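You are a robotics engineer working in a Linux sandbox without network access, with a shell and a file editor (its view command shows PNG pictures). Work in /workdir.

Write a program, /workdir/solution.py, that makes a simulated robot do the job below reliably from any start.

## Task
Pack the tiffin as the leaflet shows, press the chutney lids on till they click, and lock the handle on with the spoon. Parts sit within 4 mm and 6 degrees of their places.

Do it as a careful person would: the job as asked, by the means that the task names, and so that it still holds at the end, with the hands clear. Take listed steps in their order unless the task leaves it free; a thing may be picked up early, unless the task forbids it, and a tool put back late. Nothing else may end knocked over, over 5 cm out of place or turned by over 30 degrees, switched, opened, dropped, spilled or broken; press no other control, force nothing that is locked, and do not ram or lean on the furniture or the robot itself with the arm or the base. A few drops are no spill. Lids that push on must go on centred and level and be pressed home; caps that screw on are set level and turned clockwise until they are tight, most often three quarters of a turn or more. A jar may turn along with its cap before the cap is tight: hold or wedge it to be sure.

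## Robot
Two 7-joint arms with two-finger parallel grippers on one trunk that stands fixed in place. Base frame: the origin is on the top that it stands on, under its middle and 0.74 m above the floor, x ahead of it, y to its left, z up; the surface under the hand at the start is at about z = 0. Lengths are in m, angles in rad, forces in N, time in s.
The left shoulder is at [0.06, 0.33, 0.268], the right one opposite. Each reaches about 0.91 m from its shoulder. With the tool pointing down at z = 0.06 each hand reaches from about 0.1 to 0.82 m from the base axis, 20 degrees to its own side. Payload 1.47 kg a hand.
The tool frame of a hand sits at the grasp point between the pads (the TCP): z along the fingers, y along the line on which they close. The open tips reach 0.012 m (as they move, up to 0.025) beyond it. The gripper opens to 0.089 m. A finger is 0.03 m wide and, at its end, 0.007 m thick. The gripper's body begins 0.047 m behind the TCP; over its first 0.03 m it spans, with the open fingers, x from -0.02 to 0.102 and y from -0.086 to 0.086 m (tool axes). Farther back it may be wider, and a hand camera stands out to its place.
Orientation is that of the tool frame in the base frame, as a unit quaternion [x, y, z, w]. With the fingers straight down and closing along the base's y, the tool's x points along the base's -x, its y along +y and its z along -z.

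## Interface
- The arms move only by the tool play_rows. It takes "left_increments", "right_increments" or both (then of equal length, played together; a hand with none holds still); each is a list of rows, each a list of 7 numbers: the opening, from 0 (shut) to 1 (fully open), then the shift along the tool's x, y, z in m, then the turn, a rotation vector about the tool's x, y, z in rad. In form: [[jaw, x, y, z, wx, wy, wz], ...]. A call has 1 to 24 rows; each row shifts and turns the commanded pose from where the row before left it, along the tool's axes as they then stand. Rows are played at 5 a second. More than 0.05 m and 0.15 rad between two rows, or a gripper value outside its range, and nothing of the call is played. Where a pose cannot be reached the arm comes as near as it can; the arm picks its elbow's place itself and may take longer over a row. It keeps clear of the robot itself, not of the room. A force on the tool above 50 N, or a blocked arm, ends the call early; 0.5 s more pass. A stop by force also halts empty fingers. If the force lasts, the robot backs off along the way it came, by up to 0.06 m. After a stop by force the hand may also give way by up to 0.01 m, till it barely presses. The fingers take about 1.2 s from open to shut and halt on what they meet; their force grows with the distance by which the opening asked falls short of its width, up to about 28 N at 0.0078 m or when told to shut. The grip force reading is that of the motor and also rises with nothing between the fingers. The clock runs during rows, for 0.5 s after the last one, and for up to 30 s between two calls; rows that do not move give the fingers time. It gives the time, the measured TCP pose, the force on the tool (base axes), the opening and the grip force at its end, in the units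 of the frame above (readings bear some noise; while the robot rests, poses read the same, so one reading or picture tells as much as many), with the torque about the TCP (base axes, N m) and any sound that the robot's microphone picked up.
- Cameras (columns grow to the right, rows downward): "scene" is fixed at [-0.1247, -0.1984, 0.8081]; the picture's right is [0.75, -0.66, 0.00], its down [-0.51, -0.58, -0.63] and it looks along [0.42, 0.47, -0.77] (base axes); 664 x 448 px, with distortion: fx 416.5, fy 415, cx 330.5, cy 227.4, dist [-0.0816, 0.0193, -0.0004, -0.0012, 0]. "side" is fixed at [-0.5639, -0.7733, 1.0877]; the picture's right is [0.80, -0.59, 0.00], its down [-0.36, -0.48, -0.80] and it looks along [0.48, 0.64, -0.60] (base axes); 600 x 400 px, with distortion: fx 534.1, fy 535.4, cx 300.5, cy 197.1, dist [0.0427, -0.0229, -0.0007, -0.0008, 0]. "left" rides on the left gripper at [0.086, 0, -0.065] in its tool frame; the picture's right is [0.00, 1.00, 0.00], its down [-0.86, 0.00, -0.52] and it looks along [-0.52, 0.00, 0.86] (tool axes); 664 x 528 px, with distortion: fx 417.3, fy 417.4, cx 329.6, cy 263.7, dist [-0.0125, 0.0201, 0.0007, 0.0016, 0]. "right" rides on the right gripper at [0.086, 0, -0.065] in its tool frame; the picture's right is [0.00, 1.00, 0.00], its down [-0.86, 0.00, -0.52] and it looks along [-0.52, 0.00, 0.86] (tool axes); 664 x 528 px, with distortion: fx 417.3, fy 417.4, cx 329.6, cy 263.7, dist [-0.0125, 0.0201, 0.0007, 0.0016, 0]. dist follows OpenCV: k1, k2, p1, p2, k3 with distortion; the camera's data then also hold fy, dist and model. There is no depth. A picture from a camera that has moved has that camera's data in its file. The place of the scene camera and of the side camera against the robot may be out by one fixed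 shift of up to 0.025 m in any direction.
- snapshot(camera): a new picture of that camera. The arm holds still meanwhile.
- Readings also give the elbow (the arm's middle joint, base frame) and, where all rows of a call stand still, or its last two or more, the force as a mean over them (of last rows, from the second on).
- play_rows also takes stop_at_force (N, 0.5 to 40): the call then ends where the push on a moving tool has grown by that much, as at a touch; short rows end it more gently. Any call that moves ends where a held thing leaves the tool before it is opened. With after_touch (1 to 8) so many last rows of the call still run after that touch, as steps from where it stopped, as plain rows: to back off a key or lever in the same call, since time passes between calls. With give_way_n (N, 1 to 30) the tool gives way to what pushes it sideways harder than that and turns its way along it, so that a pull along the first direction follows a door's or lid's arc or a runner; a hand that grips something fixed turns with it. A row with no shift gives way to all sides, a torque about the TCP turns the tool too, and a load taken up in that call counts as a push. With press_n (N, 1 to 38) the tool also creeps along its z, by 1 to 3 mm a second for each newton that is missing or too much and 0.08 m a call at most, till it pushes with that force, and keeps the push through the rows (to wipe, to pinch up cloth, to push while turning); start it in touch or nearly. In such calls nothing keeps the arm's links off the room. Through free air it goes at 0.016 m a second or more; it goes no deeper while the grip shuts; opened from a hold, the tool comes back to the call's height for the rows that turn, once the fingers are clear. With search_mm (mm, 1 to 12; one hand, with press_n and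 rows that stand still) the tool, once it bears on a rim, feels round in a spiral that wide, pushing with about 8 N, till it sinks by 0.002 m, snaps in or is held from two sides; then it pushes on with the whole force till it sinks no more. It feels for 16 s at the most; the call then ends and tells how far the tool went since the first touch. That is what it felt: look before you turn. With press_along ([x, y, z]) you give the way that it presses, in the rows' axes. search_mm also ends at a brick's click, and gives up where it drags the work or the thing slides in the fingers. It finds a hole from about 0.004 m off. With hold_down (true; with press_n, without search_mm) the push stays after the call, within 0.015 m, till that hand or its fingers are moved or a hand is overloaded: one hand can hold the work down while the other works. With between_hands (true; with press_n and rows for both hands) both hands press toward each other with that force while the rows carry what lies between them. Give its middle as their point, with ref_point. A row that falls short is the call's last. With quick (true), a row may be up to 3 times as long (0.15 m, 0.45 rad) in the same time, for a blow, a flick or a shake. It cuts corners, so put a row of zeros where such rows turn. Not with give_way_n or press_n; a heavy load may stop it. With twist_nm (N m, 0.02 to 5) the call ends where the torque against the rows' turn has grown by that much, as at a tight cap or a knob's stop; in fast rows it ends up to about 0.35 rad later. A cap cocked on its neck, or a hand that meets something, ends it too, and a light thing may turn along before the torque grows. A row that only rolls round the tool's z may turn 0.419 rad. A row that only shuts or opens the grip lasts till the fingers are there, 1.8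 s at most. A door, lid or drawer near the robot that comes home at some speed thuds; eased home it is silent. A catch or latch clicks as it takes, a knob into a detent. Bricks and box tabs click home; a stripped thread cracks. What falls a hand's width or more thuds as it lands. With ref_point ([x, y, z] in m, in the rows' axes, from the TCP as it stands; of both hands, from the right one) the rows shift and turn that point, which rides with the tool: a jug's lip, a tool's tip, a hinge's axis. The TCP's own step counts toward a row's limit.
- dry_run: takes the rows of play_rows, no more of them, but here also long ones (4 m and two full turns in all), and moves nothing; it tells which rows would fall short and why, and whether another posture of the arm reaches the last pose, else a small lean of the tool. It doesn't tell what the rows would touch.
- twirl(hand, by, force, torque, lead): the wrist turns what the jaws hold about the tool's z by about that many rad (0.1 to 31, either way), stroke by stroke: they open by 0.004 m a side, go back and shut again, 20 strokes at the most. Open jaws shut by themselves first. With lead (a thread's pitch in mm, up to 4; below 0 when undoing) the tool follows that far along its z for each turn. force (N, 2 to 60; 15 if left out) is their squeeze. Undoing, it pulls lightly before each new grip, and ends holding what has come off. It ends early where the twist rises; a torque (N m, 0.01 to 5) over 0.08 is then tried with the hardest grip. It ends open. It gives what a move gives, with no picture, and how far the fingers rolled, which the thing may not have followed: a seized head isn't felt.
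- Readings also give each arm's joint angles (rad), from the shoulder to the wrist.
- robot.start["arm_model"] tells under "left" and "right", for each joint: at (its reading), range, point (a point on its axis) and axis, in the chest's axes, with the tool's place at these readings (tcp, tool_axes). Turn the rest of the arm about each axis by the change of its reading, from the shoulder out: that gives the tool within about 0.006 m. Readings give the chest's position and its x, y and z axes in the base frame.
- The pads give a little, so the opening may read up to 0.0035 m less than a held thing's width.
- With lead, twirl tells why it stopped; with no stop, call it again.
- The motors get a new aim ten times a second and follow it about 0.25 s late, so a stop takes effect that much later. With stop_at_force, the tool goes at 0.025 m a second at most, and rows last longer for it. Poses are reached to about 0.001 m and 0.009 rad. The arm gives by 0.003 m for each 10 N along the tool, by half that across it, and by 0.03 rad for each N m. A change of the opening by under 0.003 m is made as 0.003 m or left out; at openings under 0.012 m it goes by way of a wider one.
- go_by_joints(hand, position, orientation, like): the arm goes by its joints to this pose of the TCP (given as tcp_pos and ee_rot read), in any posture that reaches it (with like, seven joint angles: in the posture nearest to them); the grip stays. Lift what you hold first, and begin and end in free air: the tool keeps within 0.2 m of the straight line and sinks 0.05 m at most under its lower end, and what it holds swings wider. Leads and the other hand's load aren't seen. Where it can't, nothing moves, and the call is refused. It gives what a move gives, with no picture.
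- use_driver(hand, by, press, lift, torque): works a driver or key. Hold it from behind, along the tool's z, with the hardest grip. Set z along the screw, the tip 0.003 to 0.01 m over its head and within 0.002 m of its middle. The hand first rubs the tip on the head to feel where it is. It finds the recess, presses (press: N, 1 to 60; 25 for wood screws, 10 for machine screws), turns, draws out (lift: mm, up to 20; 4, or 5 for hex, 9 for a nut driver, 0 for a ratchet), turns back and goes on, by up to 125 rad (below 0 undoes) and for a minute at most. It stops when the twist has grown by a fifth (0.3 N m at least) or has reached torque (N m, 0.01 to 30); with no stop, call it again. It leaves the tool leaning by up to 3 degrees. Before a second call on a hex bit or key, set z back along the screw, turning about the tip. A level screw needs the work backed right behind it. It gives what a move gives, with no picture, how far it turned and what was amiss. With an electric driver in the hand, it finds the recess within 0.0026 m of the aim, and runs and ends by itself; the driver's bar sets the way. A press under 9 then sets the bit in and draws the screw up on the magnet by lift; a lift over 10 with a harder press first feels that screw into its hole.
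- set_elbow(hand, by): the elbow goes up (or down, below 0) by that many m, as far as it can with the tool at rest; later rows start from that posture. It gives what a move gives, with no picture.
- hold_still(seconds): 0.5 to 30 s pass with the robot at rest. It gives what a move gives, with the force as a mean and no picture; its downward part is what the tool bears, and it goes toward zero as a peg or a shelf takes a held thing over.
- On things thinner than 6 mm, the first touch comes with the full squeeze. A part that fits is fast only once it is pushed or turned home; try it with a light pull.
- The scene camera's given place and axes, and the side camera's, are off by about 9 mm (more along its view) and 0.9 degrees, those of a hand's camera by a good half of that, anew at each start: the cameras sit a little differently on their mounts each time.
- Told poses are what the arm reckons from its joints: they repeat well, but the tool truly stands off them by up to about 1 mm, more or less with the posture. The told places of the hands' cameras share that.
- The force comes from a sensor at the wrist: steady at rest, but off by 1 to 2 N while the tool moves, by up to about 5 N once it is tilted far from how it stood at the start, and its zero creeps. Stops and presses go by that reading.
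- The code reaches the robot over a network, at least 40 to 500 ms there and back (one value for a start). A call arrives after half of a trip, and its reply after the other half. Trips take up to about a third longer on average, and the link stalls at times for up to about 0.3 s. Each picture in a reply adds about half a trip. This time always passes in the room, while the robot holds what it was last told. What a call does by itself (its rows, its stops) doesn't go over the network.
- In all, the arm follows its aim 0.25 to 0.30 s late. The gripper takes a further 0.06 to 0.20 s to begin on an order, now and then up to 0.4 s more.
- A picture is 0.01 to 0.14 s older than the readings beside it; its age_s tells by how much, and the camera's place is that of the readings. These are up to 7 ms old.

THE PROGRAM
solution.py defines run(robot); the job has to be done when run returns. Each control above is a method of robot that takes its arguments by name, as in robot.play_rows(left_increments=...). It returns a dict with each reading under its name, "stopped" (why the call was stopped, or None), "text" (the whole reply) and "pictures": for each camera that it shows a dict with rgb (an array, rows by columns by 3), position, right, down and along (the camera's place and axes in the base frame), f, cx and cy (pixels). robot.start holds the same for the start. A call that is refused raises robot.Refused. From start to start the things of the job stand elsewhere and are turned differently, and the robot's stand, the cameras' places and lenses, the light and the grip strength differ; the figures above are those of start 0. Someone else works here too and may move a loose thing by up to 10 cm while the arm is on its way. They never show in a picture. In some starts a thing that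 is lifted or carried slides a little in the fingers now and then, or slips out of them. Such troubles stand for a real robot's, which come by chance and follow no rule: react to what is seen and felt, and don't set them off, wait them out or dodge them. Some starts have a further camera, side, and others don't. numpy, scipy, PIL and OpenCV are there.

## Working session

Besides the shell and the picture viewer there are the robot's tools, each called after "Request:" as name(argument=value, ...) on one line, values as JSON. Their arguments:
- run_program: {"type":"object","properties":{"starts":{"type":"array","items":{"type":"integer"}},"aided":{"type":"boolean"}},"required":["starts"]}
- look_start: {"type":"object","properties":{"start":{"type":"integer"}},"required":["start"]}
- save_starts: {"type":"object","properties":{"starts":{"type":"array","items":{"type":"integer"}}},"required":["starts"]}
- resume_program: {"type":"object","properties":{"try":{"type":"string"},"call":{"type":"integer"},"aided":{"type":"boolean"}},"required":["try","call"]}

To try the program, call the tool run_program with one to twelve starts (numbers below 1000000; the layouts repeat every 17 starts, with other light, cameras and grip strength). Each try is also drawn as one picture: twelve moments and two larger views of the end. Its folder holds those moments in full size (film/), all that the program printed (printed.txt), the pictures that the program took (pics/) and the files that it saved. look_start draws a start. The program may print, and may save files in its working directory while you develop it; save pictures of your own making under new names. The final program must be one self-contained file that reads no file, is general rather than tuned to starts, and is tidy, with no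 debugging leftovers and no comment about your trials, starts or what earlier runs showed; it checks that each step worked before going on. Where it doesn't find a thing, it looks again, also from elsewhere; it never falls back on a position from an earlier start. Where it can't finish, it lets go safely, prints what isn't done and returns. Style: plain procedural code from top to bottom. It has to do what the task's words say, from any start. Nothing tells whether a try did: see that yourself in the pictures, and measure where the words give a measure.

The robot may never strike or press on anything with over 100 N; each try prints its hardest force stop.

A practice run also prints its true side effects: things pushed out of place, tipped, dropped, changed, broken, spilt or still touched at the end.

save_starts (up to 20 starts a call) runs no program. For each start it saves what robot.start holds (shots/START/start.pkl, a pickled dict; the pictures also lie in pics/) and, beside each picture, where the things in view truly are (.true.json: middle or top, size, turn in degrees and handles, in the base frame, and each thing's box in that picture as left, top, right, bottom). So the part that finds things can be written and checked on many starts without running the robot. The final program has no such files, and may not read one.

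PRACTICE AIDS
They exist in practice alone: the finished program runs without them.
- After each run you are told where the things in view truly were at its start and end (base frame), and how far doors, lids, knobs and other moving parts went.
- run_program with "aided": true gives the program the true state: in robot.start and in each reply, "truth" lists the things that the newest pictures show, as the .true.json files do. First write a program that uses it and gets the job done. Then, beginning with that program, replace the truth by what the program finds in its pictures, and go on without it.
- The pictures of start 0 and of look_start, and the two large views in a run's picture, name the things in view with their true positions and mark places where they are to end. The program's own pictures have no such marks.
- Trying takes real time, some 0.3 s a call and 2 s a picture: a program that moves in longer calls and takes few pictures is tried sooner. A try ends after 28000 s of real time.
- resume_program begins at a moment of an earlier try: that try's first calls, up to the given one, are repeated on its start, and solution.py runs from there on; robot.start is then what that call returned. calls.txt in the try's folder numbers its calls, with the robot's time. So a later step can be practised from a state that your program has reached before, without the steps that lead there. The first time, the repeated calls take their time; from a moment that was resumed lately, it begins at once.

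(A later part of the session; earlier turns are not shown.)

```bash
cd /workdir; sed -n 760,1240p solution.py
```

```text
def facing(picture, pose):
    """How squarely a pose's z axis points at a picture's camera, from -1 to 1."""
    eye = moved(inverse(pose), picture["pose"][:3, 3])
    return eye[2] / np.linalg.norm(eye)


def edges_in_view(form, pose, picture):
    """The edge points of a part that a picture shows, in the part's frame, and the way across each in the picture."""
    outlines = []
    for body in form["bodies"]:
        corners = cv2.convexHull(np.float32(project(picture, moved(pose, body))), returnPoints=False).ravel()
        outlines.append(body[np.r_[corners, corners[0]]])
    edges = dotted(outlines, 2 * MM if len(outlines) == 1 else 10 * MM)
    if not outlines or facing(picture, pose @ at(z=form["top"])) > 0:
        edges = np.vstack([form["edges"], form["details"], edges])
    points = moved(pose, edges[:, :3])
    pixels = project(picture, points)
    along = project(picture, moved(pose, edges[:, :3] + 0.2 * MM * edges[:, 3:])) - pixels
    shown = in_view(picture, points, [(pose, form["top"] - MM)] if form["plan"][0, 2] == 60 * MM else [])
    normals = along[:, ::-1] * (1, -1) / (np.linalg.norm(along, axis=1, keepdims=True) + 1e-9)
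    return edges[shown], normals[shown]


def views_of(form, pose, pictures):
    views = [(picture, *edges_in_view(form, pose, picture)) for picture in pictures]
    return [(picture, edges[:, :3], normals) for picture, edges, normals in views if len(edges) >= 8]


def edge_scores(views, poses):
    """How well the edges agree with the pictures, from 0 to 1, for each of several nearby poses."""
    total = np.zeros(len(poses))
    for picture, points, normals in views:
        pixels = project(picture, points @ poses[:, :3, :3].transpose(0, 2, 1) + poses[:, None, :3, 3])
        total += (sample(picture["field"], pixels) * doubled(normals)).sum(axis=(1, 2))
    return total / max(16, sum(len(points) for _, points, _ in views))


def edge_score(form, pose, pictures):
    return edge_scores(views_of(form, pose, pictures), pose[None])[0]


def tint_score(form, tint, pose, pictures):
    values, points = [np.zeros(1)], moved(pose, form["patch"])
    for picture in pictures:
        values.append(likeness(sample(picture["rgb"], project(picture, points)), tint)[in_view(picture, points)])
    return np.concatenate(values).mean()


def nearest_edges(picture, pixels, normals, reach):
    """How far along each normal the picture's edge lies, in pixels, and how plain it is."""
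    steps = np.arange(-2 * reach - 1, 2 * reach + 1.1, 0.25)
    profile = sample(picture["rgb"], pixels[:, None] + steps[:, None] * normals[:, None])
    slope = np.linalg.norm(ndimage.gaussian_filter1d(profile, 2, axis=1, order=1, mode="nearest"), axis=2) * 4
    before, here, after = slope[:, :-2], slope[:, 1:-1], slope[:, 2:]
    merit = ((here >= before) & (here > after)) * here / (here + 12) * np.exp(-0.5 * (steps[1:-1] / reach) ** 2)
    best = (np.arange(len(pixels)), merit.argmax(axis=1))
    between = (after[best] - before[best]) / (2 * (2 * here[best] - before[best] - after[best]) + 1e-6)
    plain = (merit[best] > 0) * here[best] ** 2 / (here[best] ** 2 + 40)
    return steps[1:-1][best[1]] + 0.25 * np.clip(between, -1, 1), plain


def as_seen(form, pose, picture):
    """A part's shape made of the very edges that a picture shows along its own; a later picture then tells how it moved."""
    edges, normals = edges_in_view(form, pose, picture)
    pixels, lens, found = project(picture, moved(pose, edges[:, :3])), inverse(picture["pose"]) @ pose, []
    across = normals @ lens[:2, :3] * moved(lens, edges[:, :3])[:, 2:] / picture["lens"][0, 0]
    for start in range(-12, 13, 4):
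        steps, plain = nearest_edges(picture, pixels + start * normals, normals, 1.5)
        found.append(np.c_[edges[:, :3] + (start + steps)[:, None] * across, edges[:, 3:]][(plain > 0.5) & (abs(steps) < 2)])
    return dict(form, edges=np.vstack(found), details=edges[:0], bodies=[])


def fit(form, pose, pictures, spread, pivot=None):
    """Moves a part's pose until its edges lie on those of the pictures.

    spread is how far it may be off: three shifts and three turns in the axes of pivot.
    """
    pivot, spread = pose if pivot is None else pivot, np.array(spread) + 1e-7
    rest = inverse(pivot) @ pose
    views, chance, six = views_of(form, pose, pictures), np.random.default_rng(0), np.zeros(6)
    scatters = [chance.normal(size=(300, 6)) * width for width in (1, 0.7, 0.4, 0.25, 0.15, 0.08)]
    for steps in scatters + [np.outer(np.linspace(-2.5, 2.5, 100), np.eye(6)[5])]:
        tries = six + np.vstack([np.zeros(6), steps]) * spread
        poses = np.tile(np.eye(4), (len(tries), 1, 1))
        poses[:, :3, 3], poses[:, :3, :3] = tries[:, :3], Rotation.from_rotvec(tries[:, 3:]).as_matrix()
        six = tries[(edge_scores(views, pivot @ poses @ rest) - 0.003 * ((tries / spread) ** 2).sum(axis=1)).argmax()]
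    for reach in (2.5, 2, 1.5, 1.5):
        poses = [pivot @ twist(six + change) @ rest for change in np.vstack([np.zeros(6), np.diag(spread) * 0.01])]
        rows = [np.zeros((0, 8))]
        for picture, points, normals in views_of(form, poses[0], pictures):
            pixels = np.array([project(picture, moved(nearby, points)) for nearby in poses])
            slopes = ((pixels[1:] - pixels[0]) * normals).sum(axis=2).T * 100
            rows.append(np.column_stack([slopes, *nearest_edges(picture, pixels[0], normals, reach)]))
        rows, step = np.vstack(rows), np.zeros(6)
        for _ in range(5):
            weight = rows[:, 7] / (1 + ((rows[:, 6] - rows[:, :6] @ step) / (0.5 * reach)) ** 2)
            weighted = rows[:, :6].T * weight
            step = np.linalg.solve(weighted @ rows[:, :6] + np.eye(6), weighted @ rows[:, 6] - six / spread)
        six = six + step * spread
    return pivot @ twist(six) @ rest


def level_spread(form, shift, rise=0.0):
    return shift, shift, rise, 0, 0, shift / 0.06 if form["period"] else 0


def fit_turn(form, pose, pictures):
    """The pose of a round part on a known spot, whichever way its ears, dividers or uprights point."""
    turned = [pose @ at(yaw=yaw) for yaw in np.arange(-90, 90, 1.5) * DEG]
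    scores = np.array([edge_score(form, guess, pictures) for guess in turned])
    peaks = np.argsort(scores * (scores == ndimage.maximum_filter1d(scores, 9, mode="wrap")))[-3:]
    return max((fit(form, turned[peak], pictures, level_spread(form, 1.5 * MM, 0.3 * MM)) for peak in peaks),
               key=lambda fitted: edge_score(form, fitted, pictures))


def best_views(pictures, pose, count=5):
    """The pictures that see a place from nearest and steepest."""
    def cost(picture):
        way = picture["pose"][:3, 3] - pose[:3, 3]
        return way @ way / way[2]
    near = moved(pose, ring(0.03, 0.02)[::9])
    return sorted((picture for picture in pictures if sample(picture["seen"], project(picture, near)).mean() > 0.6),
                  key=cost)[:count]


def likely_places(form, tint, pictures, box, floor, count):
    """Rough poses at which the pictures, laid flat at the part's height, show its outline and its colour."""
    step = 1.5 * MM
    size = int((np.hypot(*form["plan"][:, :2].T) + form["plan"][:, 2]).max() / step) + 3
    grid = level_grid(np.add(box, np.array([-1, 1, -1, 1]) * size * step), floor + form["level"], step).astype(np.float32)
    layers, weights = np.zeros(grid.shape, np.float32), np.full(grid.shape[:2], 0.05, np.float32)
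    for picture in pictures:
        eye = picture["pose"][:3, 3]
        near = np.ix_(abs(grid[:, 0, 1] - eye[1]) < 0.4, abs(grid[0, :, 0] - eye[0]) < 0.4)
        if min(grid[near].shape) < 3:
            continue
        pixels = project(picture, grid[near])
        flat = cv2.GaussianBlur(sample(picture["rgb"], pixels), (0, 0), 0.6)
        weight = sample(picture["seen"], pixels) * ((eye[2] - grid[0, 0, 2]) / np.linalg.norm(grid[near] - eye, axis=2)) ** 4
        layers[near] += np.dstack([edge_field(flat, 8), likeness(flat, tint)]) * weight[..., None]
        weights[near] += weight
    layers = cv2.split(layers / weights[..., None])
    outlines = [body[np.r_[corners, corners[0]]] for body in form["bodies"]
                for corners in [cv2.convexHull(np.float32(body[:, :2]), returnPoints=False).ravel()]]
    edges = form["edges"][abs(form["edges"][:, 2] - form["level"]) < 2 * MM]
    edges = dotted(outlines, 2 * MM) if len(outlines) == 1 else np.vstack(
        [edges, form["details"][(abs(form["details"][:, 2] - form["level"]) < 5 * MM) & (len(form["plan"]) > 3)][::2]])
    best, best_yaw = np.zeros(weights.shape), np.zeros(weights.shape)
    for yaw in np.arange(0, form["period"], 2 / size) if len(form["plan"]) > 3 else [0.0]:
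        stencil = np.zeros((2 * size + 1, 2 * size + 1, 3), np.float32)
        cells = np.int32(np.round(moved(at(yaw=yaw), edges[:, :3]) / step)) + size
        np.add.at(stencil[..., :2], (cells[:, 1], cells[:, 0]), -doubled(moved(at(yaw=yaw), edges[:, 3:])) / len(cells))
        cells = np.int32(np.round(moved(at(yaw=yaw), form["patch"]) / step)) + size
        np.add.at(stencil[..., 2], (cells[:, 1], cells[:, 0]), 1 / len(cells))
        first, second, colour = (cv2.filter2D(layer, -1, mask, borderType=cv2.BORDER_CONSTANT)
                                 for layer, mask in zip(layers, cv2.split(stencil)))
        score = (first + second) * (colour + 0.1)
        best_yaw[score > best] = yaw
        best = np.maximum(best, score)
    peaks = np.argwhere((best == ndimage.maximum_filter(best, 15)) & (best > 0.04))
    peaks = sorted(map(tuple, peaks), key=lambda peak: -best[peak])[:count]
    return [at(*grid[peak][:2], floor, best_yaw[peak]) for peak in peaks]


def hulls_of(kind, pose):
    """Convex pieces that cover a part, as corner points."""
    return [moved(pose, np.vstack([ring(radius, 0), ring(radius, top)]) + (x, y, 0))
            for x, y, radius, top in SHAPES[kind]["plan"]]


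def lowest_of(kind, pose):
    return np.vstack(hulls_of(kind, pose))[:, 2].min()


def tipped(form, tilt):
    """The pose of a round part that touches the ground at some tilt, with its middle over the origin."""
    height = form["top"] / 2 * abs(np.cos(tilt)) + form["plan"][0, 2] * np.sin(tilt)
    return frame((0, 0, height), rot_y(tilt)) @ at(z=-form["top"] / 2)


def hollowness(form, pose, pictures):
    """How many times brighter the rim at the top of a pot or lid looks than what lies just inside it."""
    rings, ratios = [moved(pose, ring(form["plan"][0, 2] - inset * MM, form["top"])) for inset in (1.2, 4)], []
    for picture in pictures:
        rim, inside = (sample(picture["rgb"], project(picture, points)).max(axis=1) + 1 for points in rings)
        ratios += list((rim / inside)[in_view(picture, rings[0]) & (facing(picture, pose) > 0.25)])
    return np.median(ratios) if len(ratios) > 30 else 1.02


def right_way_round(kind, pose, pictures):
    """The pose, but that of a pot or lid with its y axis level, and turned over if its hollow shows at the wrong end."""
    if kind not in CUPS:
        return pose
    pose = pose @ at(yaw=np.arctan2(pose[2, 1], pose[2, 0]))
    ends = (pose, pose @ tipped(SHAPES[kind], np.pi))
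    return (max if kind == "pot" else min)(ends, key=lambda end: hollowness(SHAPES[kind], end, pictures))


def fit_askew(kind, pose, pictures):
    """The score and the pose, near a level one, of a part that may rest or lean on something, or lie on its side."""
    form, fits = SHAPES[kind], [(0, pose)]
    tilts, step, play = ((0,), 360, 0) if kind == "laddu" else ((12, 40, 90), 30, 9) if kind in CUPS else ((6, 18), 60, 4)
    for tilt, way in itertools.product(tilts, np.arange(0, 360, step) * DEG):
        start = pose @ at(yaw=way) @ tipped(form, tilt * DEG) @ at(yaw=-way)
        askew = fit(form, start, pictures, [3 * MM] * 3 + [play * DEG] * 3, start @ at(z=form["top"] / 2))
        if lowest_of(kind, askew) > pose[2, 3] - 4 * MM:
            fits.append((edge_score(form, askew, pictures), askew))
    return max(fits, key=lambda pair: pair[0])


def detect(kind, tint, pictures, box, floor, count, fallen=False):
    """Sightings (score, pose) of a kind of part that stands, or has fallen, on a level within a box, best first."""
    form, found = SHAPES[kind], []
    for pose in likely_places(form, tint, pictures, box, floor, count):
        if gap_to_trunk(pose) < 0:
            continue
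        near = best_views(pictures, pose)
        if form["period"] and len(form["plan"]) <= 3:
            pose = fit_turn(form, fit(form, pose, near, (2 * MM, 2 * MM, 0, 0, 0, 0)), near)
        else:
            pose = fit(form, pose, near, level_spread(form, 1.5 * MM, 0.3 * MM))
        score = edge_score(form, pose, near)
        if fallen and len(near) > 1 and score < 0.7 and tint_score(form, tint, pose, near) > 0.3:
            askew_score, askew = fit_askew(kind, pose, near)
            if askew_score > score + 0.1:
                score, pose = askew_score - 0.05, askew
        score *= min(1, 1.6 * tint_score(form, tint, pose, near))
        if kind.endswith("tin"):
            crossed = edge_score(dict(form, edges=CROSS_EDGES, details=CROSS_EDGES[:0]), pose, near) > 0.3
            score *= crossed == (kind == "four-part tin")
        found.append((score, right_way_round(kind, pose, near) if fallen else pose))
    return sorted(found, key=lambda sighting: -sighting[0])


# ---------------------------------------------------------------- looking round

SIGHT = np.array([-0.33, 0, 0.944])
HEADINGS = np.arange(12) * 30 * DEG


def eye_on(spot, distance, heading, pitch=0.0, lean=0.0):
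    """The tool pose from which the hand's camera sees a spot clear of the fingers."""
    axes = tool_down(heading=heading, pitch=pitch, lean=lean)[:3, :3]
    return frame(spot - axes @ (LENS + distance * SIGHT), axes)


def parking_posture(hand):
    """A posture that leans as far to the arm's own side as the room allows, with the shoulder's slim side inward."""
    for share in np.linspace(1, -0.1, 12):
        joints = np.array([-1.9, 0.4 * share, 1.9 - 1.2 * share, 1.55 - 0.3 * share, 0, 1.5, 0])
        if clearance(hand, joints, hand_balls(FULL_OPEN), (TRUNK_BALLS, np.zeros((0, 4)))) > 0.035:
            break
    return joints


def park(hand):
    goal = state["parked"][hand]
    return np.abs(joints_now(hand) - goal).max() < 0.05 or travel(hand, goal)


def look_from(hand, tools):
    """Takes a picture from the first of some tool poses that the arm can get to."""
    around, stances = surroundings(hand), dict.fromkeys([stance_of(hand, joints_now(hand)), STANCES[0]])
    for stance, tool in itertools.product(stances, tools):
        joints = best_posture(hand, stance, tool, hand_balls(opening_now(hand)), around, margin=0.012)
        if joints is not None and travel(hand, joints):
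            return [take_picture(hand)]
    return []


def look_round_the_room():
    """Each hand turns on the spot and takes pictures, before any arm goes anywhere."""
    pictures = []
    for hand in HANDS:
        joints, own = joints_now(hand), []
        for roll in np.copysign(1, joints[6]) * np.linspace(2.6, -2.6, 6):
            if go_to_posture(hand, np.r_[joints[:6], roll]) or not own:
                own.append(take_picture(hand))
        state["balance"][hand] = balance_colours(own)
        for picture in own:
            correct(picture)
        pictures += own
    state["room"] = measure_room(pictures)
    state["parked"] = {hand: parking_posture(hand) for hand in HANDS}
    return pictures


def survey(hand, phase=0):
    """Pictures of the hand's side of the table, from all sorts of heights and angles."""
    manners = ((0.34, 0, 0), (0.36, -0.35, 0.2), (0.45, 0.2, -0.25), (0.33, -0.2, -0.25), (0.42, 0.1, 0.3))
    room, pictures = state["room"], []
    ends = (room["left"] - 0.14, room["left"] - 1.0)
    rows = np.linspace(ends[0], min(0.15, ends[0] - 0.3), 3) if hand == "left" else \
        np.linspace(ends[1], max(0.0, ends[1] + 0.3), 3)
    spots = [(x, y, 0) for index, y in enumerate(rows) for x in (0.17, 0.35, 0.52)[::1 - 2 * (index % 2)]]
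    park(OTHER[hand])
    for index, spot in enumerate(spots, phase):
        distance, pitch, lean = manners[index % len(manners)]
        headings = sorted(HEADINGS, key=lambda heading: -np.cos(heading - 1.3 * index))
        pictures += look_from(hand, [eye_on(np.array(spot), distance + more, heading, pitch, lean)
                                     for more in (0, 0.05) for heading in headings])
    return pictures


# ---------------------------------------------------------------- the parts and their places

def posts_of(kind, pose):
    """Upright cylinders (x, y, radius, top) that cover a part."""
    plan = SHAPES[kind]["plan"]
    if kind == "carrier":
        plan = np.vstack([plan, list(itertools.product((0.063, -0.063), (0.005, -0.005), [0.005], [UPRIGHT_TOP]))])
    return np.insert(moved(pose, plan[:, [0, 1, 3]]), 2, plan[:, 2], axis=1)


def known_parts(ignore=()):
    return [part for name, part in state["parts"].items() if name not in ignore and part["pose"] is not None]


def posts_of_things(ignore):
    return np.vstack([np.zeros((0, 4))] + [posts_of(part["kind"], part["pose"]) for part in known_parts(ignore)])


def claim_room():
    """Widens the strip of table in which the arms may go low, so that it takes in all the parts."""
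    posts = posts_of_things(())
    state["room"]["clutter"] = min(state["room"]["clutter"], (posts[:, 1] - posts[:, 2]).min() - 0.13)


def part_balls(name, pose):
    """Small balls that cover the underside and the upper edges of a part."""
    points = np.vstack([ring(max(radius * share - 4 * MM, MM), z)[::4 if radius * share > 0.05 else 12] + (x, y, 0)
                        for x, y, radius, top in state["parts"][name]["form"]["plan"]
                        for share, z in [(1, 4 * MM)] + [(0.5, 4 * MM)] * int(radius > 0.03) + [(1, top)] * int(top > 0.04)])
    return np.c_[moved(pose, points), np.full(len(points), 5 * MM)]


def gap_to_part(part, points):
    """How near some points come to a part. Room above it counts threefold."""
    x, y, z = moved(inverse(part["pose"]), points).T
    kind, plan, radius = part["kind"], part["form"]["plan"], np.hypot(x, y)
    above = 3 * (z - part["form"]["top"])
    if kind in VESSELS:
        gaps = [(abs(radius - 58.5 * MM) - 1.5 * MM, above), (abs(abs(x) - 64 * MM) - 4 * MM, abs(y) - 12 * MM, above)]
        dividers = {"two-part tin": [y], "four-part tin": [x, y], "cover": []}[kind]
        gaps += [(abs(across) - MM, radius - 57 * MM, 3 * (z - 24.5 * MM)) for across in dividers]
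    elif kind == "laddu":
        gaps = [(np.hypot(radius, np.maximum(z - 14.5 * MM, 0)) - 16.3 * MM,)]
    elif kind == "roll":
        gaps = [(np.hypot(y, np.maximum(z - 8.5 * MM, 0)) - 14 * MM, abs(x) - 42 * MM)]
    else:
        gaps = [(np.hypot(x - post[0], y - post[1]) - post[2], 3 * (z - post[3])) for post in plan]
    if kind == "carrier":
        gaps.append((abs(abs(x) - 63 * MM) - 1.5 * MM, abs(y) - 9 * MM, z - UPRIGHT_TOP))
    return min(np.max(sides, axis=0).min() for sides in gaps)


def overlaps(kind, pose, others):
    """Whether a part in this pose would share its room with one of the others."""
    mine = posts_of(kind, pose)
    for other in others:
        posts = posts_of(other["kind"], other["pose"])
        reach = mine[:, None, 2] + posts[:, 2] - np.linalg.norm(mine[:, None, :2] - posts[:, :2], axis=2)
        step = abs(lowest_of(kind, pose) - other["pose"][2, 3])
        if reach.max() > 12 * MM and step < (0.03 if other["tint"] == "steel" else 0.012):
            return True
    return False


def find_parts(pictures):
    """Gives each missing part the best sighting that is left for it, the plainest first; True once none is missing."""
    parts, room = state["parts"].values(), state["room"]
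    looks = [(part["kind"], part["tint"]) for part in parts]
    box = (0.03, room["front"], room["left"] - 1.1, room["left"])
    sightings = [(score, pose, look) for look in dict.fromkeys(looks)
                 for score, pose in detect(*look, pictures, box, RESTS_AT.get(look[0], 0), looks.count(look) + 3)]
    for score, pose, look in sorted(sightings, key=lambda sighting: -sighting[0]):
        wanting = [part for part in parts if part["pose"] is None and (part["kind"], part["tint"]) == look]
        if wanting and score > 0.42 and not overlaps(look[0], pose, known_parts()):
            wanting[0]["pose"] = pose
    return len(known_parts()) == len(parts)


def seat_of(part):
    return state["parts"][part["host"]]["pose"] @ part["place"]


def goal_of(part, share=0.5):
    """Where a part is to lie: on its seat, making up for a share of its tin's offset in the carrier."""
    host = state["parts"][part["host"]]
    return at(*(seat_of(host) - host["pose"])[:2, 3] * share * (host["kind"] in VESSELS)) @ seat_of(part)


def landing_of(part):
    """Where a part is let go: at its goal, but a roll further out, which leaves room for a finger by the divider."""
    return seat_of(part) @ at(y=np.sign(part["place"][1, 3]) * 3.2 * MM) if part["kind"] == "roll" else goal_of(part)


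def offset_of(part, share=0.5):
    """The level way from a packed part to its goal; for a lid, that of its pot."""
    part = state["parts"][part["host"]] if part["kind"] == "lid" else part
    return (goal_of(part, share) - part["pose"])[:2, 3]


def error_of(part):
    """How far a packed part lies off its place, be that reckoned from its tin or from the carrier."""
    return max(np.linalg.norm(offset_of(part, share)) for share in (0, 1))


def is_overturned(part):
    return part["kind"] in CUPS and tilt_of(part["pose"]) > 60 * DEG


def is_stuck(part):
    """Whether a tin or the cover has come to rest in the stack, but not on its seat."""
    return part["kind"] in VESSELS and not part["packed"] and apart(part["pose"], seat_of(part)) < 0.06


def rides_level(part):
    """Whether the tool has to keep its lean while it carries a part."""
    return part["kind"] != "spoon" and tilt_of(part["pose"]) < 25 * DEG


def top_vessel():
    """The tin or cover that was last put into the carrier, or else the carrier."""
    return [part for part in state["parts"].values() if part["packed"] and part["kind"] in VESSELS + ("carrier",)][-1]


def open_parts():
    """The packed parts that no tin covers yet."""
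    names = list(state["parts"])
    return [state["parts"][name] for name in names[names.index(top_vessel()["name"]) + 1:] if state["parts"][name]["packed"]]


def relocate(part, pose):
    """Notes a part's new pose; what is packed onto it goes along."""
    change, part["pose"] = pose @ inverse(part["pose"]), pose
    for other in state["parts"].values():
        if other["packed"] and other["host"] == part["name"] and other is not part:
            relocate(other, change @ other["pose"])


# ---------------------------------------------------------------- choosing grips

def grip(tools, wide, tight, width, loose, lowest=0.0, spare=()):
    """How a kind of part is handled (lengths in mm).

    tools: tool poses in the part's frame; wide, tight, loose: the openings with which it is approached, held
    and let go; width: what the jaws read on it; lowest: how high the dividers keep the TCP over its seat;
    spare: more tool poses, good only for taking it from an awkward spot to a better one.
    """
    return {"tools": tools, "wide": wide * MM, "tight": tight * MM, "width": width * MM, "loose": loose * MM,
            "lowest": lowest * MM, "spare": list(spare)}


def rim_grips(height):
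    return [at(yaw=turn * DEG) @ tool_down(0, 57.35 * MM, height * MM, heading)
            for turn in (0, 15, -15, 30, -30, 50, -50) for heading in (0, np.pi)]


def middle_grips(height, shifts, pitch=0):
    """Grips across a part's middle, shifted along the pads, and pitched about the fingertips."""
    return [tool_down(0, 0, (height - 24) * MM, 0, pitch * DEG) @ at(shift * MM, 0, -24 * MM) for shift in shifts]


def leaning_grips(height, along=6):
    """Grips that take a part's middle with the end of the pads, and keep their low corner at some height."""
    return [tool_down(0, 0, (height + (15 - along) * abs(np.sin(pitch)) + 7 * np.cos(pitch)) * MM, 0, pitch)
            @ at(-np.sign(pitch) * along * MM, 0, -17 * MM) for pitch in np.array([25, 38, -52]) * DEG]


def turning_grips(kind, leaning, straight):
    """Grips for a pot or lid however it lies. The leaning ones let it be given a quarter turn."""
    over, aside = (inverse(tipped(SHAPES[kind], tilt)) for tilt in (np.pi, np.pi / 2))
    tools = leaning + [aside @ tool for tool in middle_grips(35, [0])]
    return tools + [over @ tool for tool in tools + straight]


BOWL = at(73 * MM, 0, 4.5 * MM)
GRIPS = {
    "two-part tin": grip(rim_grips(53), 25, 0, 4.4, 16),
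    "four-part tin": grip(rim_grips(53), 25, 0, 4.4, 16),
```

```bash
cd /workdir; sed -n 1240,1720p solution.py
```

```text
    "four-part tin": grip(rim_grips(53), 25, 0, 4.4, 16),
    "cover": grip(rim_grips(33), 22, 0, 4.4, 14),
    "handle": grip([tool_down(0, 0, 56 * MM, np.pi / 2)], 36, 0, 13.6, 26),
    "spoon": grip([BOWL @ tool_down(heading=np.pi, pitch=pitch * DEG) @ at(-along * MM, 0, -depth * MM)
                   for pitch, along, depth in ((18, 0, 16), (35, 0, 16), (18, 11.5, 22))], 42, 18, 27.6, 36,
                  spare=[BOWL @ tool_down(z=21.5 * MM, heading=heading) for heading in (0, np.pi)]),
    "roll": grip(middle_grips(30.5, (0, 8, -4, -8, 16)), 42, 25.2, 24.6, 30, 36.7, leaning_grips(1.5)),
    "laddu": grip(middle_grips(36, (8, -8, 10, -10)), 48, 30, 30.7, 36, 44.2, leaning_grips(4.5)),
    "packed laddu": grip(middle_grips(44.2, (6, -6, 10, -10)), 32.3, 27, 27, 32.3),
    "packed pot": grip(middle_grips(44.5, (-2, 2)), 44, 34.5, 38.8, 44),
    "pot": grip(middle_grips(38, (-2, 2)) + middle_grips(39, (-5, 0), 12) + middle_grips(41, (-6, -3), 28),
                54, 34.5, 38.3, 44, spare=turning_grips("pot", leaning_grips(4, 1), middle_grips(40, (-3, 3)))),
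    "lid": grip(middle_grips(26.5, (-3, 3)) + middle_grips(27, (-7, -3), 12) + middle_grips(27.5, (-12, -11), 28),
                58, 38, 44.8, 50, spare=turning_grips("lid", leaning_grips(1.8, 5), middle_grips(26.5, (-3, 3)))),
}
# The opening with which the fingertips bear on a part, and the points at which they may (mm).
TOUCH_POINTS = {"roll": (0, [(0, 0, 22)]), "laddu": (22, [(0, 0, 24)]), "pot": (27, [(0, 0, 28)]), "lid": (0, [(0, 0, 10)]),
                "handle": (0, [(68, 0, 3), (-68, 0, 3), (0, 0, 50)]), "spoon": (0, [(20, 0, 3), (-70, 0, 3)]),
                "lying pot": (0, [(0, 0, 39)]), "upturned pot": (0, [(0, 0, 28)]),
                "lying lid": (0, [(0, 0, 45)]), "upturned lid": (0, [(0, 0, 2)]),
                "four-part tin": (0, ring(58.8, 50)[[18, 54, 12, 24, 48, 60]])}
SPOON_RUN = 0.152
# How far (mm, degrees) a held part may lie off its planned pose, and how far it may slide, about the middle of the pads.
PLAY_IN_GRIP = {"tin": (2, 1, 1, 1, 2, 1), "laddu": (2, 1, 1, 0, 0, 0), "roll": (2, 1, 1, 0, 2, 1),
                "pot": (2, 1, 0.7, 0.3, 1, 0), "lid": (2, 1, 0.7, 0.3, 1, 0), "spoon": (0.6, 0.3, 0.2, 0.3, 1, 1)}
SLIDE_IN_GRIP = (0.8, 0.2, 3.5, 0.4, 2.5, 0.2)
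SLIDE_ON_RIM = (0.8, 0.2, 3.5, 2.5, 2.5, 0.2)
LONGEST_SLIDE = 22 * MM
# Rounds of level offsets at which a part is tried when it catches on its way down.
HOPS = [[(0, 0)] + [(radius * np.cos(angle), radius * np.sin(angle)) for angle in np.arange(count) * 4 * np.pi / count]
        for radius, count in ((0.8 * MM, 5), (1.5 * MM, 9), (2.2 * MM, 9))]


def slab(x_from, x_to, y_from, y_to, z):
    """Points 3 mm apart or less all over a level rectangle that is given in mm."""
    sides = [np.linspace(low, high, int((high - low) / 3) + 2) for low, high in ((x_from, x_to), (y_from, y_to))]
    return np.array(list(itertools.product(*sides, [z]))) * MM


def grips_of(part):
    return GRIPS.get("packed " * part["packed"] + part["kind"], GRIPS[part["kind"]])


def hand_points(opening):
    """Points all over the underside of the gripper and its camera, in the tool frame."""
    half, tip = opening / 2 / MM, tip_reach(opening) / MM
    links = slab(-9, 9, half + 14, half + 50, tip)
    links[:, 2] -= np.interp(links[:, 1] / MM - half, (13, 19.5, 33, 50), (33, 43, 55, 72)) * MM
    corners = np.array(list(itertools.product((-15, 15), [half + 7], tip - np.arange(0, 45, 3)))) * MM
    finger = np.vstack([slab(-15, 15, half, half + 7, tip), slab(-9, 9, half + 7, half + 13, tip - 8), corners, links])
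    return np.vstack([finger, finger * (1, -1, 1), slab(-23, 32, -51, 51, -47), slab(72, 106, -12, 12, -65),
                      slab(32, 72, -5, 5, -80), slab(-55, -23, -16, 16, -80), ring(45, -100) * MM])


def crowding(points, ignore):
    """A cost for how tight it is for a hand whose underside has these points; infinite if it does not fit."""
    near = [part for part in known_parts(ignore) if np.linalg.norm(part["pose"][:2, 3] - points[0, :2]) < 0.25]
    gap = min([gap_to_part(part, points) for part in near] + [0.02])
    if min(gap, points[:, 2].min()) < 0.7 * MM:
        return np.inf
    room = state["room"]
    covered = sample(np.float32(~room["bare"]), (points[:, :2] - ROOM_BOX[::2]) / ROOM_STEP)
    unsure = (points[:, 2] < 0.02) * 3 + (points[:, 1] < room["clutter"] + 0.13) * (points[:, 2] < 0.19)
    return 0.004 / gap + (covered * unsure).sum() / 400


def turns_of(part, step):
    """The turns about its own upright after which a part is the same; a round part turns in steps."""
    return [at(yaw=yaw) for yaw in np.arange(0, 2 * np.pi - 0.01, part["form"]["period"] or step)]


def drop_of(part, tool):
    """How far over its seat a part has to be let go."""
    return max(grips_of(part)["lowest"] - tool[2, 3], 0)


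def sag_of(part):
    """How far a part may slide down in the fingers and still be held."""
    return LONGEST_SLIDE * (part["kind"] in THREADED)


def way_in(part, tool, seat, final):
    """The poses of a part from where it sets out for a seat to where it is let go."""
    if not final:
        return [raised(seat, 0.06), seat]
    if part["kind"] == "spoon":
        return [seat @ at(SPOON_RUN + 0.004, 0, 0.015), seat @ at(SPOON_RUN), seat]
    return [raised(seat, UPRIGHT_TOP + 0.012 - seat[2, 3]), raised(seat, drop_of(part, tool))]


def pick_options(part, tool):
    """Ways (cost, turn of the part, tool poses) to take a part with a grip; under a shoulder it is not lifted high."""
    points, options, spoon = hand_points(grips_of(part)["wide"]), [], state["parts"]["spoon"]
    if part["kind"] == "lid" and gap_to_part(spoon, moved(part["pose"], ring(22 * MM, 0))) < 0:
        return options
    lifts = [(0.06, 0.5), (max(0.06, UPRIGHT_TOP + 0.012 + sag_of(part) - part["pose"][2, 3]), 0)]
    shoulders = np.array([(*place, 0.125) for place in SHOULDER.values()])
    if gap_between(part_balls(part["name"], raised(part["pose"], lifts[1][0])), shoulders) < 0:
        lifts.pop()
    for turn in turns_of(part, (5 if part["packed"] else 15) * DEG):
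        low = part["pose"] @ turn @ tool
        cost = crowding(moved(low, points), (part["name"],))
        if part["packed"] and part["kind"] == "laddu":
            cost += 400 * abs(low[:3, 0] @ (seat_of(part) - part["pose"])[:3, 3])
        options += [(cost + more, turn, [raised(low, lift), low]) for lift, more in lifts]
    return options


def place_options(part, tool, seat, final):
    """Ways (cost, turn of the seat, tool poses) to set a part down with a grip."""
    points, options = hand_points(grips_of(part)["width" if part["kind"] == "roll" else "loose"]), []
    for turn in turns_of(part, (3 if final else 15) * DEG):
        tools = [pose @ tool for pose in way_in(part, tool, seat @ turn, final)]
        cost = 0 if part["kind"] == "spoon" else crowding(moved(tools[-1], points), (part["name"],))
        if final and sag_of(part):
            options.append((cost, turn, [raised(tools[0], sag_of(part))] + tools))
            cost += 1
        options.append((cost, turn, tools))
    return options


def best_approach(hand, stance, options, tool_balls, ignore, limit):
    """The cheapest option that an arm can do for less than limit: (cost, turn, first posture)."""
    around = surroundings(hand, ignore, state["parked"][OTHER[hand]])
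    best = (np.inf, None, None)
    for cost, turn, tools in sorted(options, key=lambda option: option[0]):
        if cost >= min(limit, best[0]):
            break
        for effort, joints in postures(hand, stance, tools, tool_balls, (around[0], around[1][:0])):
            if cost + effort < best[0] and clearance(hand, joints, tool_balls, around) > 4 * MM:
                best = (cost + effort, turn, joints)
    return best


def preference(hand, stance):
    return 0.3 * (hand != state["at work"]) + 1.5 * (stance != STANCES[0])


def make_plan(part, seat, final=True):
    """The hand and the grip with which a part is best taken to a seat; the cost is infinite if there is none."""
    style, name, best = grips_of(part), part["name"], {"cost": np.inf}
    for index, tool in enumerate(style["tools"] + style["spare"] * (not final)):
        picks, places = pick_options(part, tool), place_options(part, tool, seat, final)
        laden = np.vstack([hand_balls(style["width"]), part_balls(name, inverse(tool))])
        sagged = np.vstack([laden, part_balls(name, at(z=sag_of(part)) @ inverse(tool))])
        for stance, hand in itertools.product(STANCES, HANDS):
            cost = 0.25 * (index // 2) + preference(hand, stance)
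            place = best_approach(hand, stance, places, laden, (name,), best["cost"] - cost)
            pick = best_approach(hand, stance, picks, hand_balls(style["wide"]), (), min(99, best["cost"]) - cost - place[0])
            if cost + place[0] + pick[0] < best["cost"]:
                best = dict(style, cost=cost + place[0] + pick[0], hand=hand, tool=tool, laden=sagged,
                            pick_turn=pick[1], over_part=pick[2], seat_turn=place[1], over_seat=place[2],
                            spot=None if final else seat)
    return best


def touches_of(part, deed):
    """The opening and the tool poses (cost, pose) with which the fingers get at a part.

    To push a roll they straddle the tin's wall. Otherwise they bear on its top, on the rim of a pot or tin, or on
    both sides of a laddu's crown; on a packed lid, over its middle. Fingers that lean do so with their low edge.
    """
    if deed == "push":
        along, side = moved(inverse(seat_of(part)), part["pose"][:3, 3])[0], np.sign(part["place"][1, 3])
        return 24 * MM, [(0, seat_of(part) @ tool_down(along, side * 45 * MM, 34 * MM, heading)) for heading in (0, np.pi)]
    kind, pose = part["kind"], part["pose"]
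    if is_overturned(part):
        kind = ("lying " if tilt_of(pose) < 135 * DEG else "upturned ") + kind
        pose = at(*moved(pose, (0, 0, part["form"]["top"] / 2))[:2], lowest_of(part["kind"], pose))
    opening, points = TOUCH_POINTS[kind]
    manners = [(0, 0, 0), (12, 0, -15)] + [(0, 0, 9), (0, 0, -9)] * (opening > 0)
    if not part["packed"]:
        manners += [(28, 0, -15)] + [(0, 40, 0), (0, -40, 0)] * (opening == 0 and kind not in FOOD)
    asides = (0, 10, -10, 20, -20) if kind == "lid" and not part["packed"] else [0]
    touches = []
    for point, (pitch, lean, along), aside, heading in itertools.product(points, manners, asides, range(0, 360, 6)):
        contact = pose @ tool_down(*np.multiply(point, MM), heading * DEG, pitch * DEG, lean * DEG)
        tool = contact @ at(along * MM, (aside - 7 * np.sign(lean)) * MM, -tip_reach(opening * MM))
        touches.append((0.1 * (abs(pitch or lean or along) + abs(aside)), tool))
    return opening * MM, touches


def plan_touch(part, deed, way=None):
    """The hand, the tool pose and the posture over it with which a part is best pressed, tapped, pushed or dragged."""
    (opening, touches), best = touches_of(part, deed), {"cost": np.inf}
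    ignore = [part["name"]] + [part["host"]] * (part["packed"] and (part["kind"] == "lid" or deed == "push"))
    points = hand_points(opening)
    options = [(cost + crowding(moved(low, points), ignore), low, [raised(low, UPRIGHT_TOP + 0.04 - low[2, 3]), low])
               for cost, low in touches]
    for stance, hand in itertools.product(STANCES, HANDS):
        bias = 2 * preference(hand, stance)
        cost, low, joints = best_approach(hand, stance, options, hand_balls(opening), (), best["cost"] - bias)
        if cost + bias < best["cost"]:
            best = {"cost": cost + bias, "hand": hand, "deed": deed, "wide": opening, "low": low, "way": way,
                    "over_part": joints, "spot": None}
    return best


def plan_setting_right(part):
    """A plan for a packed part that is not seated. A lid that will not click is put on anew."""
    if part["kind"] == "roll":
        along, outward = moved(inverse(goal_of(part)), part["pose"][:3, 3])[:2] * np.sign(part["place"][1, 3])
        plan = plan_touch(part, "push") if abs(along) < outward < 10 * MM and part["tries"] % 3 else {"cost": np.inf}
        return plan if plan["cost"] < np.inf else plan_touch(part, "drag", offset_of(part))
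    if part["kind"] == "lid" and (part["fast"] or part["tries"] <= 3):
        return plan_touch(part, "drag" if part["fast"] else "press", offset_of(part))
    plan = make_plan(part, landing_of(part))
    return plan_touch(part, "drag", offset_of(part)) if plan["cost"] == np.inf and part["kind"] in ("pot", "laddu") else plan


def gaps_round(part, pose):
    """How much room a part in some pose has toward each of the other parts."""
    level = posts_of(part["kind"], pose)[:, [0, 1, 3, 2]] * (1, 1, 0, 1)
    return np.array([gap_between(level, posts_of(other["kind"], other["pose"])[:, [0, 1, 3, 2]] * (1, 1, 0, 1))
                     for other in known_parts((part["name"],))])


def bare_round(part, pose):
    """How much bare table there is round a part in some pose."""
    posts = posts_of(part["kind"], pose)
    return (sample(state["room"]["free"], (posts[:, :2] - ROOM_BOX[::2]) / ROOM_STEP) - posts[:, 2]).min()


def plan_drawing_out(part):
    """A plan that draws a part out from between or under others, or away from a wall, to where the fingers get round it."""
    least, merits = np.minimum(gaps_round(part, part["pose"]) - MM, 2 * MM), []
    for length, angle in itertools.product((0.01, 0.02, 0.035, 0.05), np.arange(0, 360, 15) * DEG):
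        way = length * np.array([np.cos(angle), np.sin(angle)])
        poses = [at(*way * share) @ part["pose"] for share in (0.1, 0.3, 0.6, 1)]
        gaps = [gaps_round(part, pose) for pose in poses]
        if np.all(gaps > least) and gaps[-1].min() > least.min() + 5 * MM:
            bare = 0 if part["kind"] in FOOD else min(bare_round(part, poses[-1]), 0.01)
            aloof = np.minimum([*gaps_to_room(*poses[-1][:3, 3]), gap_to_trunk(poses[-1])], 0.08).sum()
            merits.append((min(gaps[-1].min(), 0.02) + 0.5 * bare + 0.25 * aloof - 0.1 * length, way))
    return plan_touch(part, "drag", max(merits, key=lambda merit: merit[0])[1]) if merits else {"cost": np.inf}


def can_be_taken(part):
    """Whether either hand can get any grip on a loose part where it lies."""
    style = grips_of(part)
    picks = [option for tool in style["tools"] + style["spare"] for option in pick_options(part, tool)]
    return any(best_approach(hand, stance, picks, hand_balls(style["wide"]), (), 99)[0] < np.inf
               for stance, hand in itertools.product(STANCES, HANDS))


def plan_relay(part, tilt=0.0):
    """A plan that sets a part down on a free spot from which it can be taken to its seat.

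    If it is set down at a tilt, it only has to be possible to give it the next quarter turn there.
    """
    if not can_be_taken(part):
        return {"cost": np.inf}
    handy, tried, best = at(0.4, state["parts"]["carrier"]["pose"][1, 3] / 2), [part["pose"]], {"cost": np.inf}
    yaws = np.array([180, 135, -135, 90, -90]) * DEG if tilt else np.arange(0, part["form"]["period"] + 0.01, np.pi / 4)
    spots = [at(x, y, 0, yaw) for x in np.arange(0.2, 0.5, 0.04) for y in np.arange(-0.2, 0.45, 0.04) for yaw in yaws]
    for spot in sorted(spots, key=lambda spot: apart(spot, handy)):
        if bare_round(part, spot) < 0.015 or gaps_round(part, spot).min() < 0.015:
            continue
        if any(apart(spot, other) < 0.05 and abs(yaw_of(spot) - yaw_of(other)) < 0.1 for other in tried):
            continue
        tried.append(spot)
        rest = spot @ tipped(part["form"], tilt)
        after = spot @ tipped(part["form"], tilt - np.pi / 2) if tilt else landing_of(part)
        onward = make_plan(dict(part, pose=rest), after, final=not tilt)["cost"]
        plan = make_plan(part, rest, final=False) if onward < best["cost"] else best
        if plan["cost"] + onward < best["cost"]:
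            best = dict(plan, cost=plan["cost"] + onward)
        if len(tried) >= (4 if best["cost"] < np.inf else 30):
            break
    return best


def plan_righting(part):
    """A plan that stands an overturned pot or lid up, or else lays or draws it so that this can be done next."""
    for tilt in (0, np.pi / 2, np.pi):
        if -60 * DEG < tilt_of(part["pose"]) - tilt < 120 * DEG:
            plan = plan_relay(part, tilt)
            if plan["cost"] < np.inf:
                return plan
    return plan_drawing_out(part)


def choose_plan(part):
    """The next thing to do about a part that is not seated.

    A packed one is pressed or shifted, and one that is stuck goes back to where it stood. For a loose one that
    cannot be taken straight to its seat, one just like it is taken; failing that, it is first set down
    somewhere better, or drawn out into the open.
    """
    if part["packed"]:
        return plan_setting_right(part)
    if is_stuck(part):
        return make_plan(part, part["stood"], final=False)
    if is_overturned(part):
        return plan_righting(part)
    plan = make_plan(part, landing_of(part))
    for twin in known_parts((part["name"],)):
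        if plan["cost"] == np.inf and not twin["packed"] and (twin["kind"], twin["tint"]) == (part["kind"], part["tint"]):
            part["pose"], twin["pose"] = twin["pose"], part["pose"]
            plan = make_plan(part, landing_of(part))
    if plan["cost"] == np.inf or len(state["refused"]) > 8:
        plan = min(plan, plan_relay(part), key=lambda choice: choice["cost"])
    return plan_drawing_out(part) if plan["cost"] == np.inf and part["kind"] not in VESSELS else plan


# ---------------------------------------------------------------- keeping track of the parts

def past_the_uprights(picture):
    return masked(picture, [moved(state["parts"]["carrier"]["pose"], upright * MM) for upright in UPRIGHTS])


def past_the_leaflets(picture):
    faces = [[(foot + z * np.tan(STAND_LEAN), y, z) for y in (low + 0.012, high - 0.012) for z in (0, STAND_TOP)]
             for foot, low, high in state["room"]["leaflets"]]
    return masked(picture, np.array(faces))


def past_the_stack(part, pictures):
    """The pictures without what the stack's wall and uprights hide of a part."""
    carrier, top = state["parts"]["carrier"], top_vessel()
    walls = [] if top is carrier or top is part else [(top["pose"], top["form"]["top"] - MM)]
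    return [dict(picture if part is carrier else past_the_uprights(picture), walls=walls) for picture in pictures]


def locate(part, pictures, shift, rise=0.0, least=0.35):
    """A standing part's pose, or None if the pictures do not show it near its known place."""
    form, views = part["form"], past_the_stack(part, pictures)
    edged = [by_colour(view) for view in views] if part["packed"] and part["kind"] in FOOD else views
    empty_carrier = part["kind"] == "carrier" and part is top_vessel()
    pose = fit_turn(form, part["pose"], views) if empty_carrier and len(views) > 1 else part["pose"]
    pose = fit(form, pose, edged, level_spread(form, shift, rise), at(*pose[:3, 3]))
    score = edge_score(form, pose, edged)
    if part["tint"] != "steel" or not part["packed"]:
        score *= min(1, 2.5 * tint_score(form, part["tint"], pose, views))
    return pose if score > least else None


def track(part, pictures, shift, rise=0.0, least=0.35):
    """Brings a standing part's pose up to date; False if it is not there."""
    pose = locate(part, pictures, shift, rise, least)
    if pose is not None:
        relocate(part, pose)
    return pose is not None


def look_at(hand, spot, distance, headings):
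    """A picture of a spot from near each of some headings."""
    pictures = []
    for wanted in headings:
        near = wanted + np.array([0, 25, -25, 50, -50, 75, -75]) * DEG
        pictures += look_from(hand, [eye_on(spot, distance + more, heading, pitch)
                                     for more, pitch in ((0, 0), (0.05, 0), (0.05, 0.25), (0.05, -0.3)) for heading in near])
    return pictures


def seek_on_seats(part, pictures):
    """Sees whether a lost part has fallen onto its seat; food may also have fallen onto the free seat of its like."""
    for twin in known_parts():
        if not twin["packed"] and (twin is part or twin["kind"] == part["kind"] in FOOD):
            shift = (1.5 if part["tint"] == "steel" else 4.5) * MM
            pose = locate(dict(part, pose=seat_of(twin), packed=True), pictures, shift, least=0.53)
            if pose is not None and right_way_round(part["kind"], pose, past_the_stack(part, pictures))[2, 2] > 0:
                part["place"], twin["place"] = twin["place"], part["place"]
                part.update(pose=pose, packed=True, lost=False, tries=0)
                return


def inspect_stack(hand):
    """Measures the carrier and what lies open in it from two sides, and searches for whatever is missing."""
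    carrier = state["parts"]["carrier"]
    take_over(hand)
    for _ in range(3):
        sides = yaw_of(carrier["pose"]) + np.array([90, -90]) * DEG
        sides = sorted(sides, key=lambda side: np.cos(side - yaw_of(tool_now(hand))))
        pictures = look_at(hand, moved(carrier["pose"], (0, 0, 0.07)), 0.255, sides)
        for part in known_parts():
            if part["lost"]:
                seek_on_seats(part, pictures)
        top = top_vessel()
        if track(carrier, pictures, 1.5 * MM, 0.7 * MM, 0.42) and (top is carrier or track(top, pictures, 1.5 * MM, 0.7 * MM)):
            break
        find_again(top, hand)
    else:
        return False
    state["measured by"] = hand
    lidded = [part["host"] for part in open_parts()]
    for part in open_parts():
        if part["name"] in lidded:
            continue
        shift, rise = (1.5 if part["tint"] == "steel" else 3) * MM, 0.7 * MM * (part["host"] != top["name"])
        if not (track(part, pictures, shift, rise) or track(part, pictures, 7 * MM)):
            part.update(packed=False, lost=True)
        elif part["kind"] == "lid":
            state["parts"][part["host"]]["pose"] = part["pose"] @ inverse(part["place"])
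    return all(find_again(part, hand) for part in known_parts() if part["lost"])


def sightings_of(part, pictures, box):
    """Sightings of a lost part within a box on the table, or in the stack."""
    top, loose = top_vessel(), [other for other in known_parts((part["name"],)) if not (other["packed"] or other["lost"])]
    if part is top:
        # The food in a tin hides its colour, so a filled one goes by its edges alone.
        return [(edge_score(part["form"], pose, best_views(pictures, pose)) if open_parts() else score, pose)
                for score, pose in detect(part["kind"], part["tint"], pictures, box, part["pose"][2, 3], 6)
                if not overlaps(part["kind"], pose, [other for other in loose if other["kind"] in VESSELS])]
    seat, steel = seat_of(part)[2, 3], part["tint"] == "steel"
    levels = np.arange(seat, UPRIGHT_TOP, 9 * MM) if steel else np.arange(top["pose"][2, 3] + 6 * MM, seat + 0.028, 8 * MM)
    places = [(box, floor, 6) for floor in {0, RESTS_AT.get(part["kind"], 0)}]
    places += [(box_round(top["pose"], 0.04), floor, 1 if steel else 4) for floor in levels]
    others = [other for other in loose + open_parts() + [top]
              if (other["tint"] == "steel") == steel and other["kind"] != "carrier"]
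    views = past_the_stack(part, map(past_the_leaflets, pictures))
    sightings = [sighting for place in places for sighting in detect(part["kind"], part["tint"], views, *place, fallen=True)]
    return [(score, pose) for score, pose in sightings
            if (steel and tilt_of(pose) > 4 * DEG) or not overlaps(part["kind"], pose, others)]


def find_again(part, hand):
    """Looks for a part that is not where it was: round its last place, then all over, then round the best sighting."""
    last, room, carrier = part["pose"], state["room"], state["parts"]["carrier"]
    pose = last
    for phase, least in enumerate((0.6, 0.7, 0.54, 0.7, 0.5)):
        if phase % 2:
            pictures = [picture for side in (OTHER[hand], hand) for picture in survey(side, phase + 1)]
            box = (0.0, room["front"], room["left"] - 1.15, room["left"])
        else:
            pictures = look_at(hand, pose[:3, 3], 0.36, yaw_of(tool_now(hand)) + np.array([180, 90, 0, -90]) * DEG)
            box = box_round(pose, 0.14)
        score, pose = max(sightings_of(part, pictures, box), key=lambda sighting: sighting[0], default=(0, last))
        if score > least:
            if part is top_vessel():
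                pose = pose @ at(yaw=np.pi * (pose[:3, 0] @ last[:3, 0] < 0))
                part, pose = carrier, pose @ inverse(last) @ carrier["pose"]
            relocate(part, pose)
            part["lost"] = False
            claim_room()
            return True
    return False


# ---------------------------------------------------------------- picking up and setting down

def take_over(hand):
    state["at work"] = hand
    return park(OTHER[hand])


def go_empty(hand, joints):
    """Travels to a posture with an empty hand; one that cannot be reached is left out of later plans."""
    arrived = travel(hand, joints)
    if not arrived:
        state["refused"].append((hand, joints))
    return arrived


def within_reach(hand, tools):
    """Whether the robot would let the tool glide from where it is through some poses."""
    poses = [state["aim"][hand]] + tools
    rows = [[state["jaw"][hand] / FULL_OPEN, *untwist(inverse(a) @ b)] for a, b in zip(poses, poses[1:])]
    possible = "fall short" not in call("dry_run", **{hand + "_increments": rows})["text"]
    if not possible:
        state["refused"].append((hand, joints_now(hand)))
    return possible


def rehearse(part, plan):
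    """Goes a plan's way backward with the empty hand, so that it meets with no refusal once it holds the part."""
    hand, seat = plan["hand"], target_of(part, plan)
    route = find_route(hand, plan["over_part"], plan["over_seat"], plan["laden"], surroundings(hand, (part["name"],)),
                       rides_level(part))
    if not route:
        state["refused"] += [(hand, plan["over_part"]), (hand, plan["over_seat"])]
        return False
    plan["route"] = [plan["over_part"]] + route
    set_jaw(hand, plan["wide"])
    return (go_empty(hand, plan["over_seat"])
            and within_reach(hand, [pose @ plan["tool"] for pose in way_in(part, plan["tool"], seat, plan["spot"] is None)])
            and all(go_empty(hand, joints) for joints in plan["route"][-2::-1])
            and within_reach(hand, [part["pose"] @ plan["pick_turn"] @ plan["tool"]]))
```

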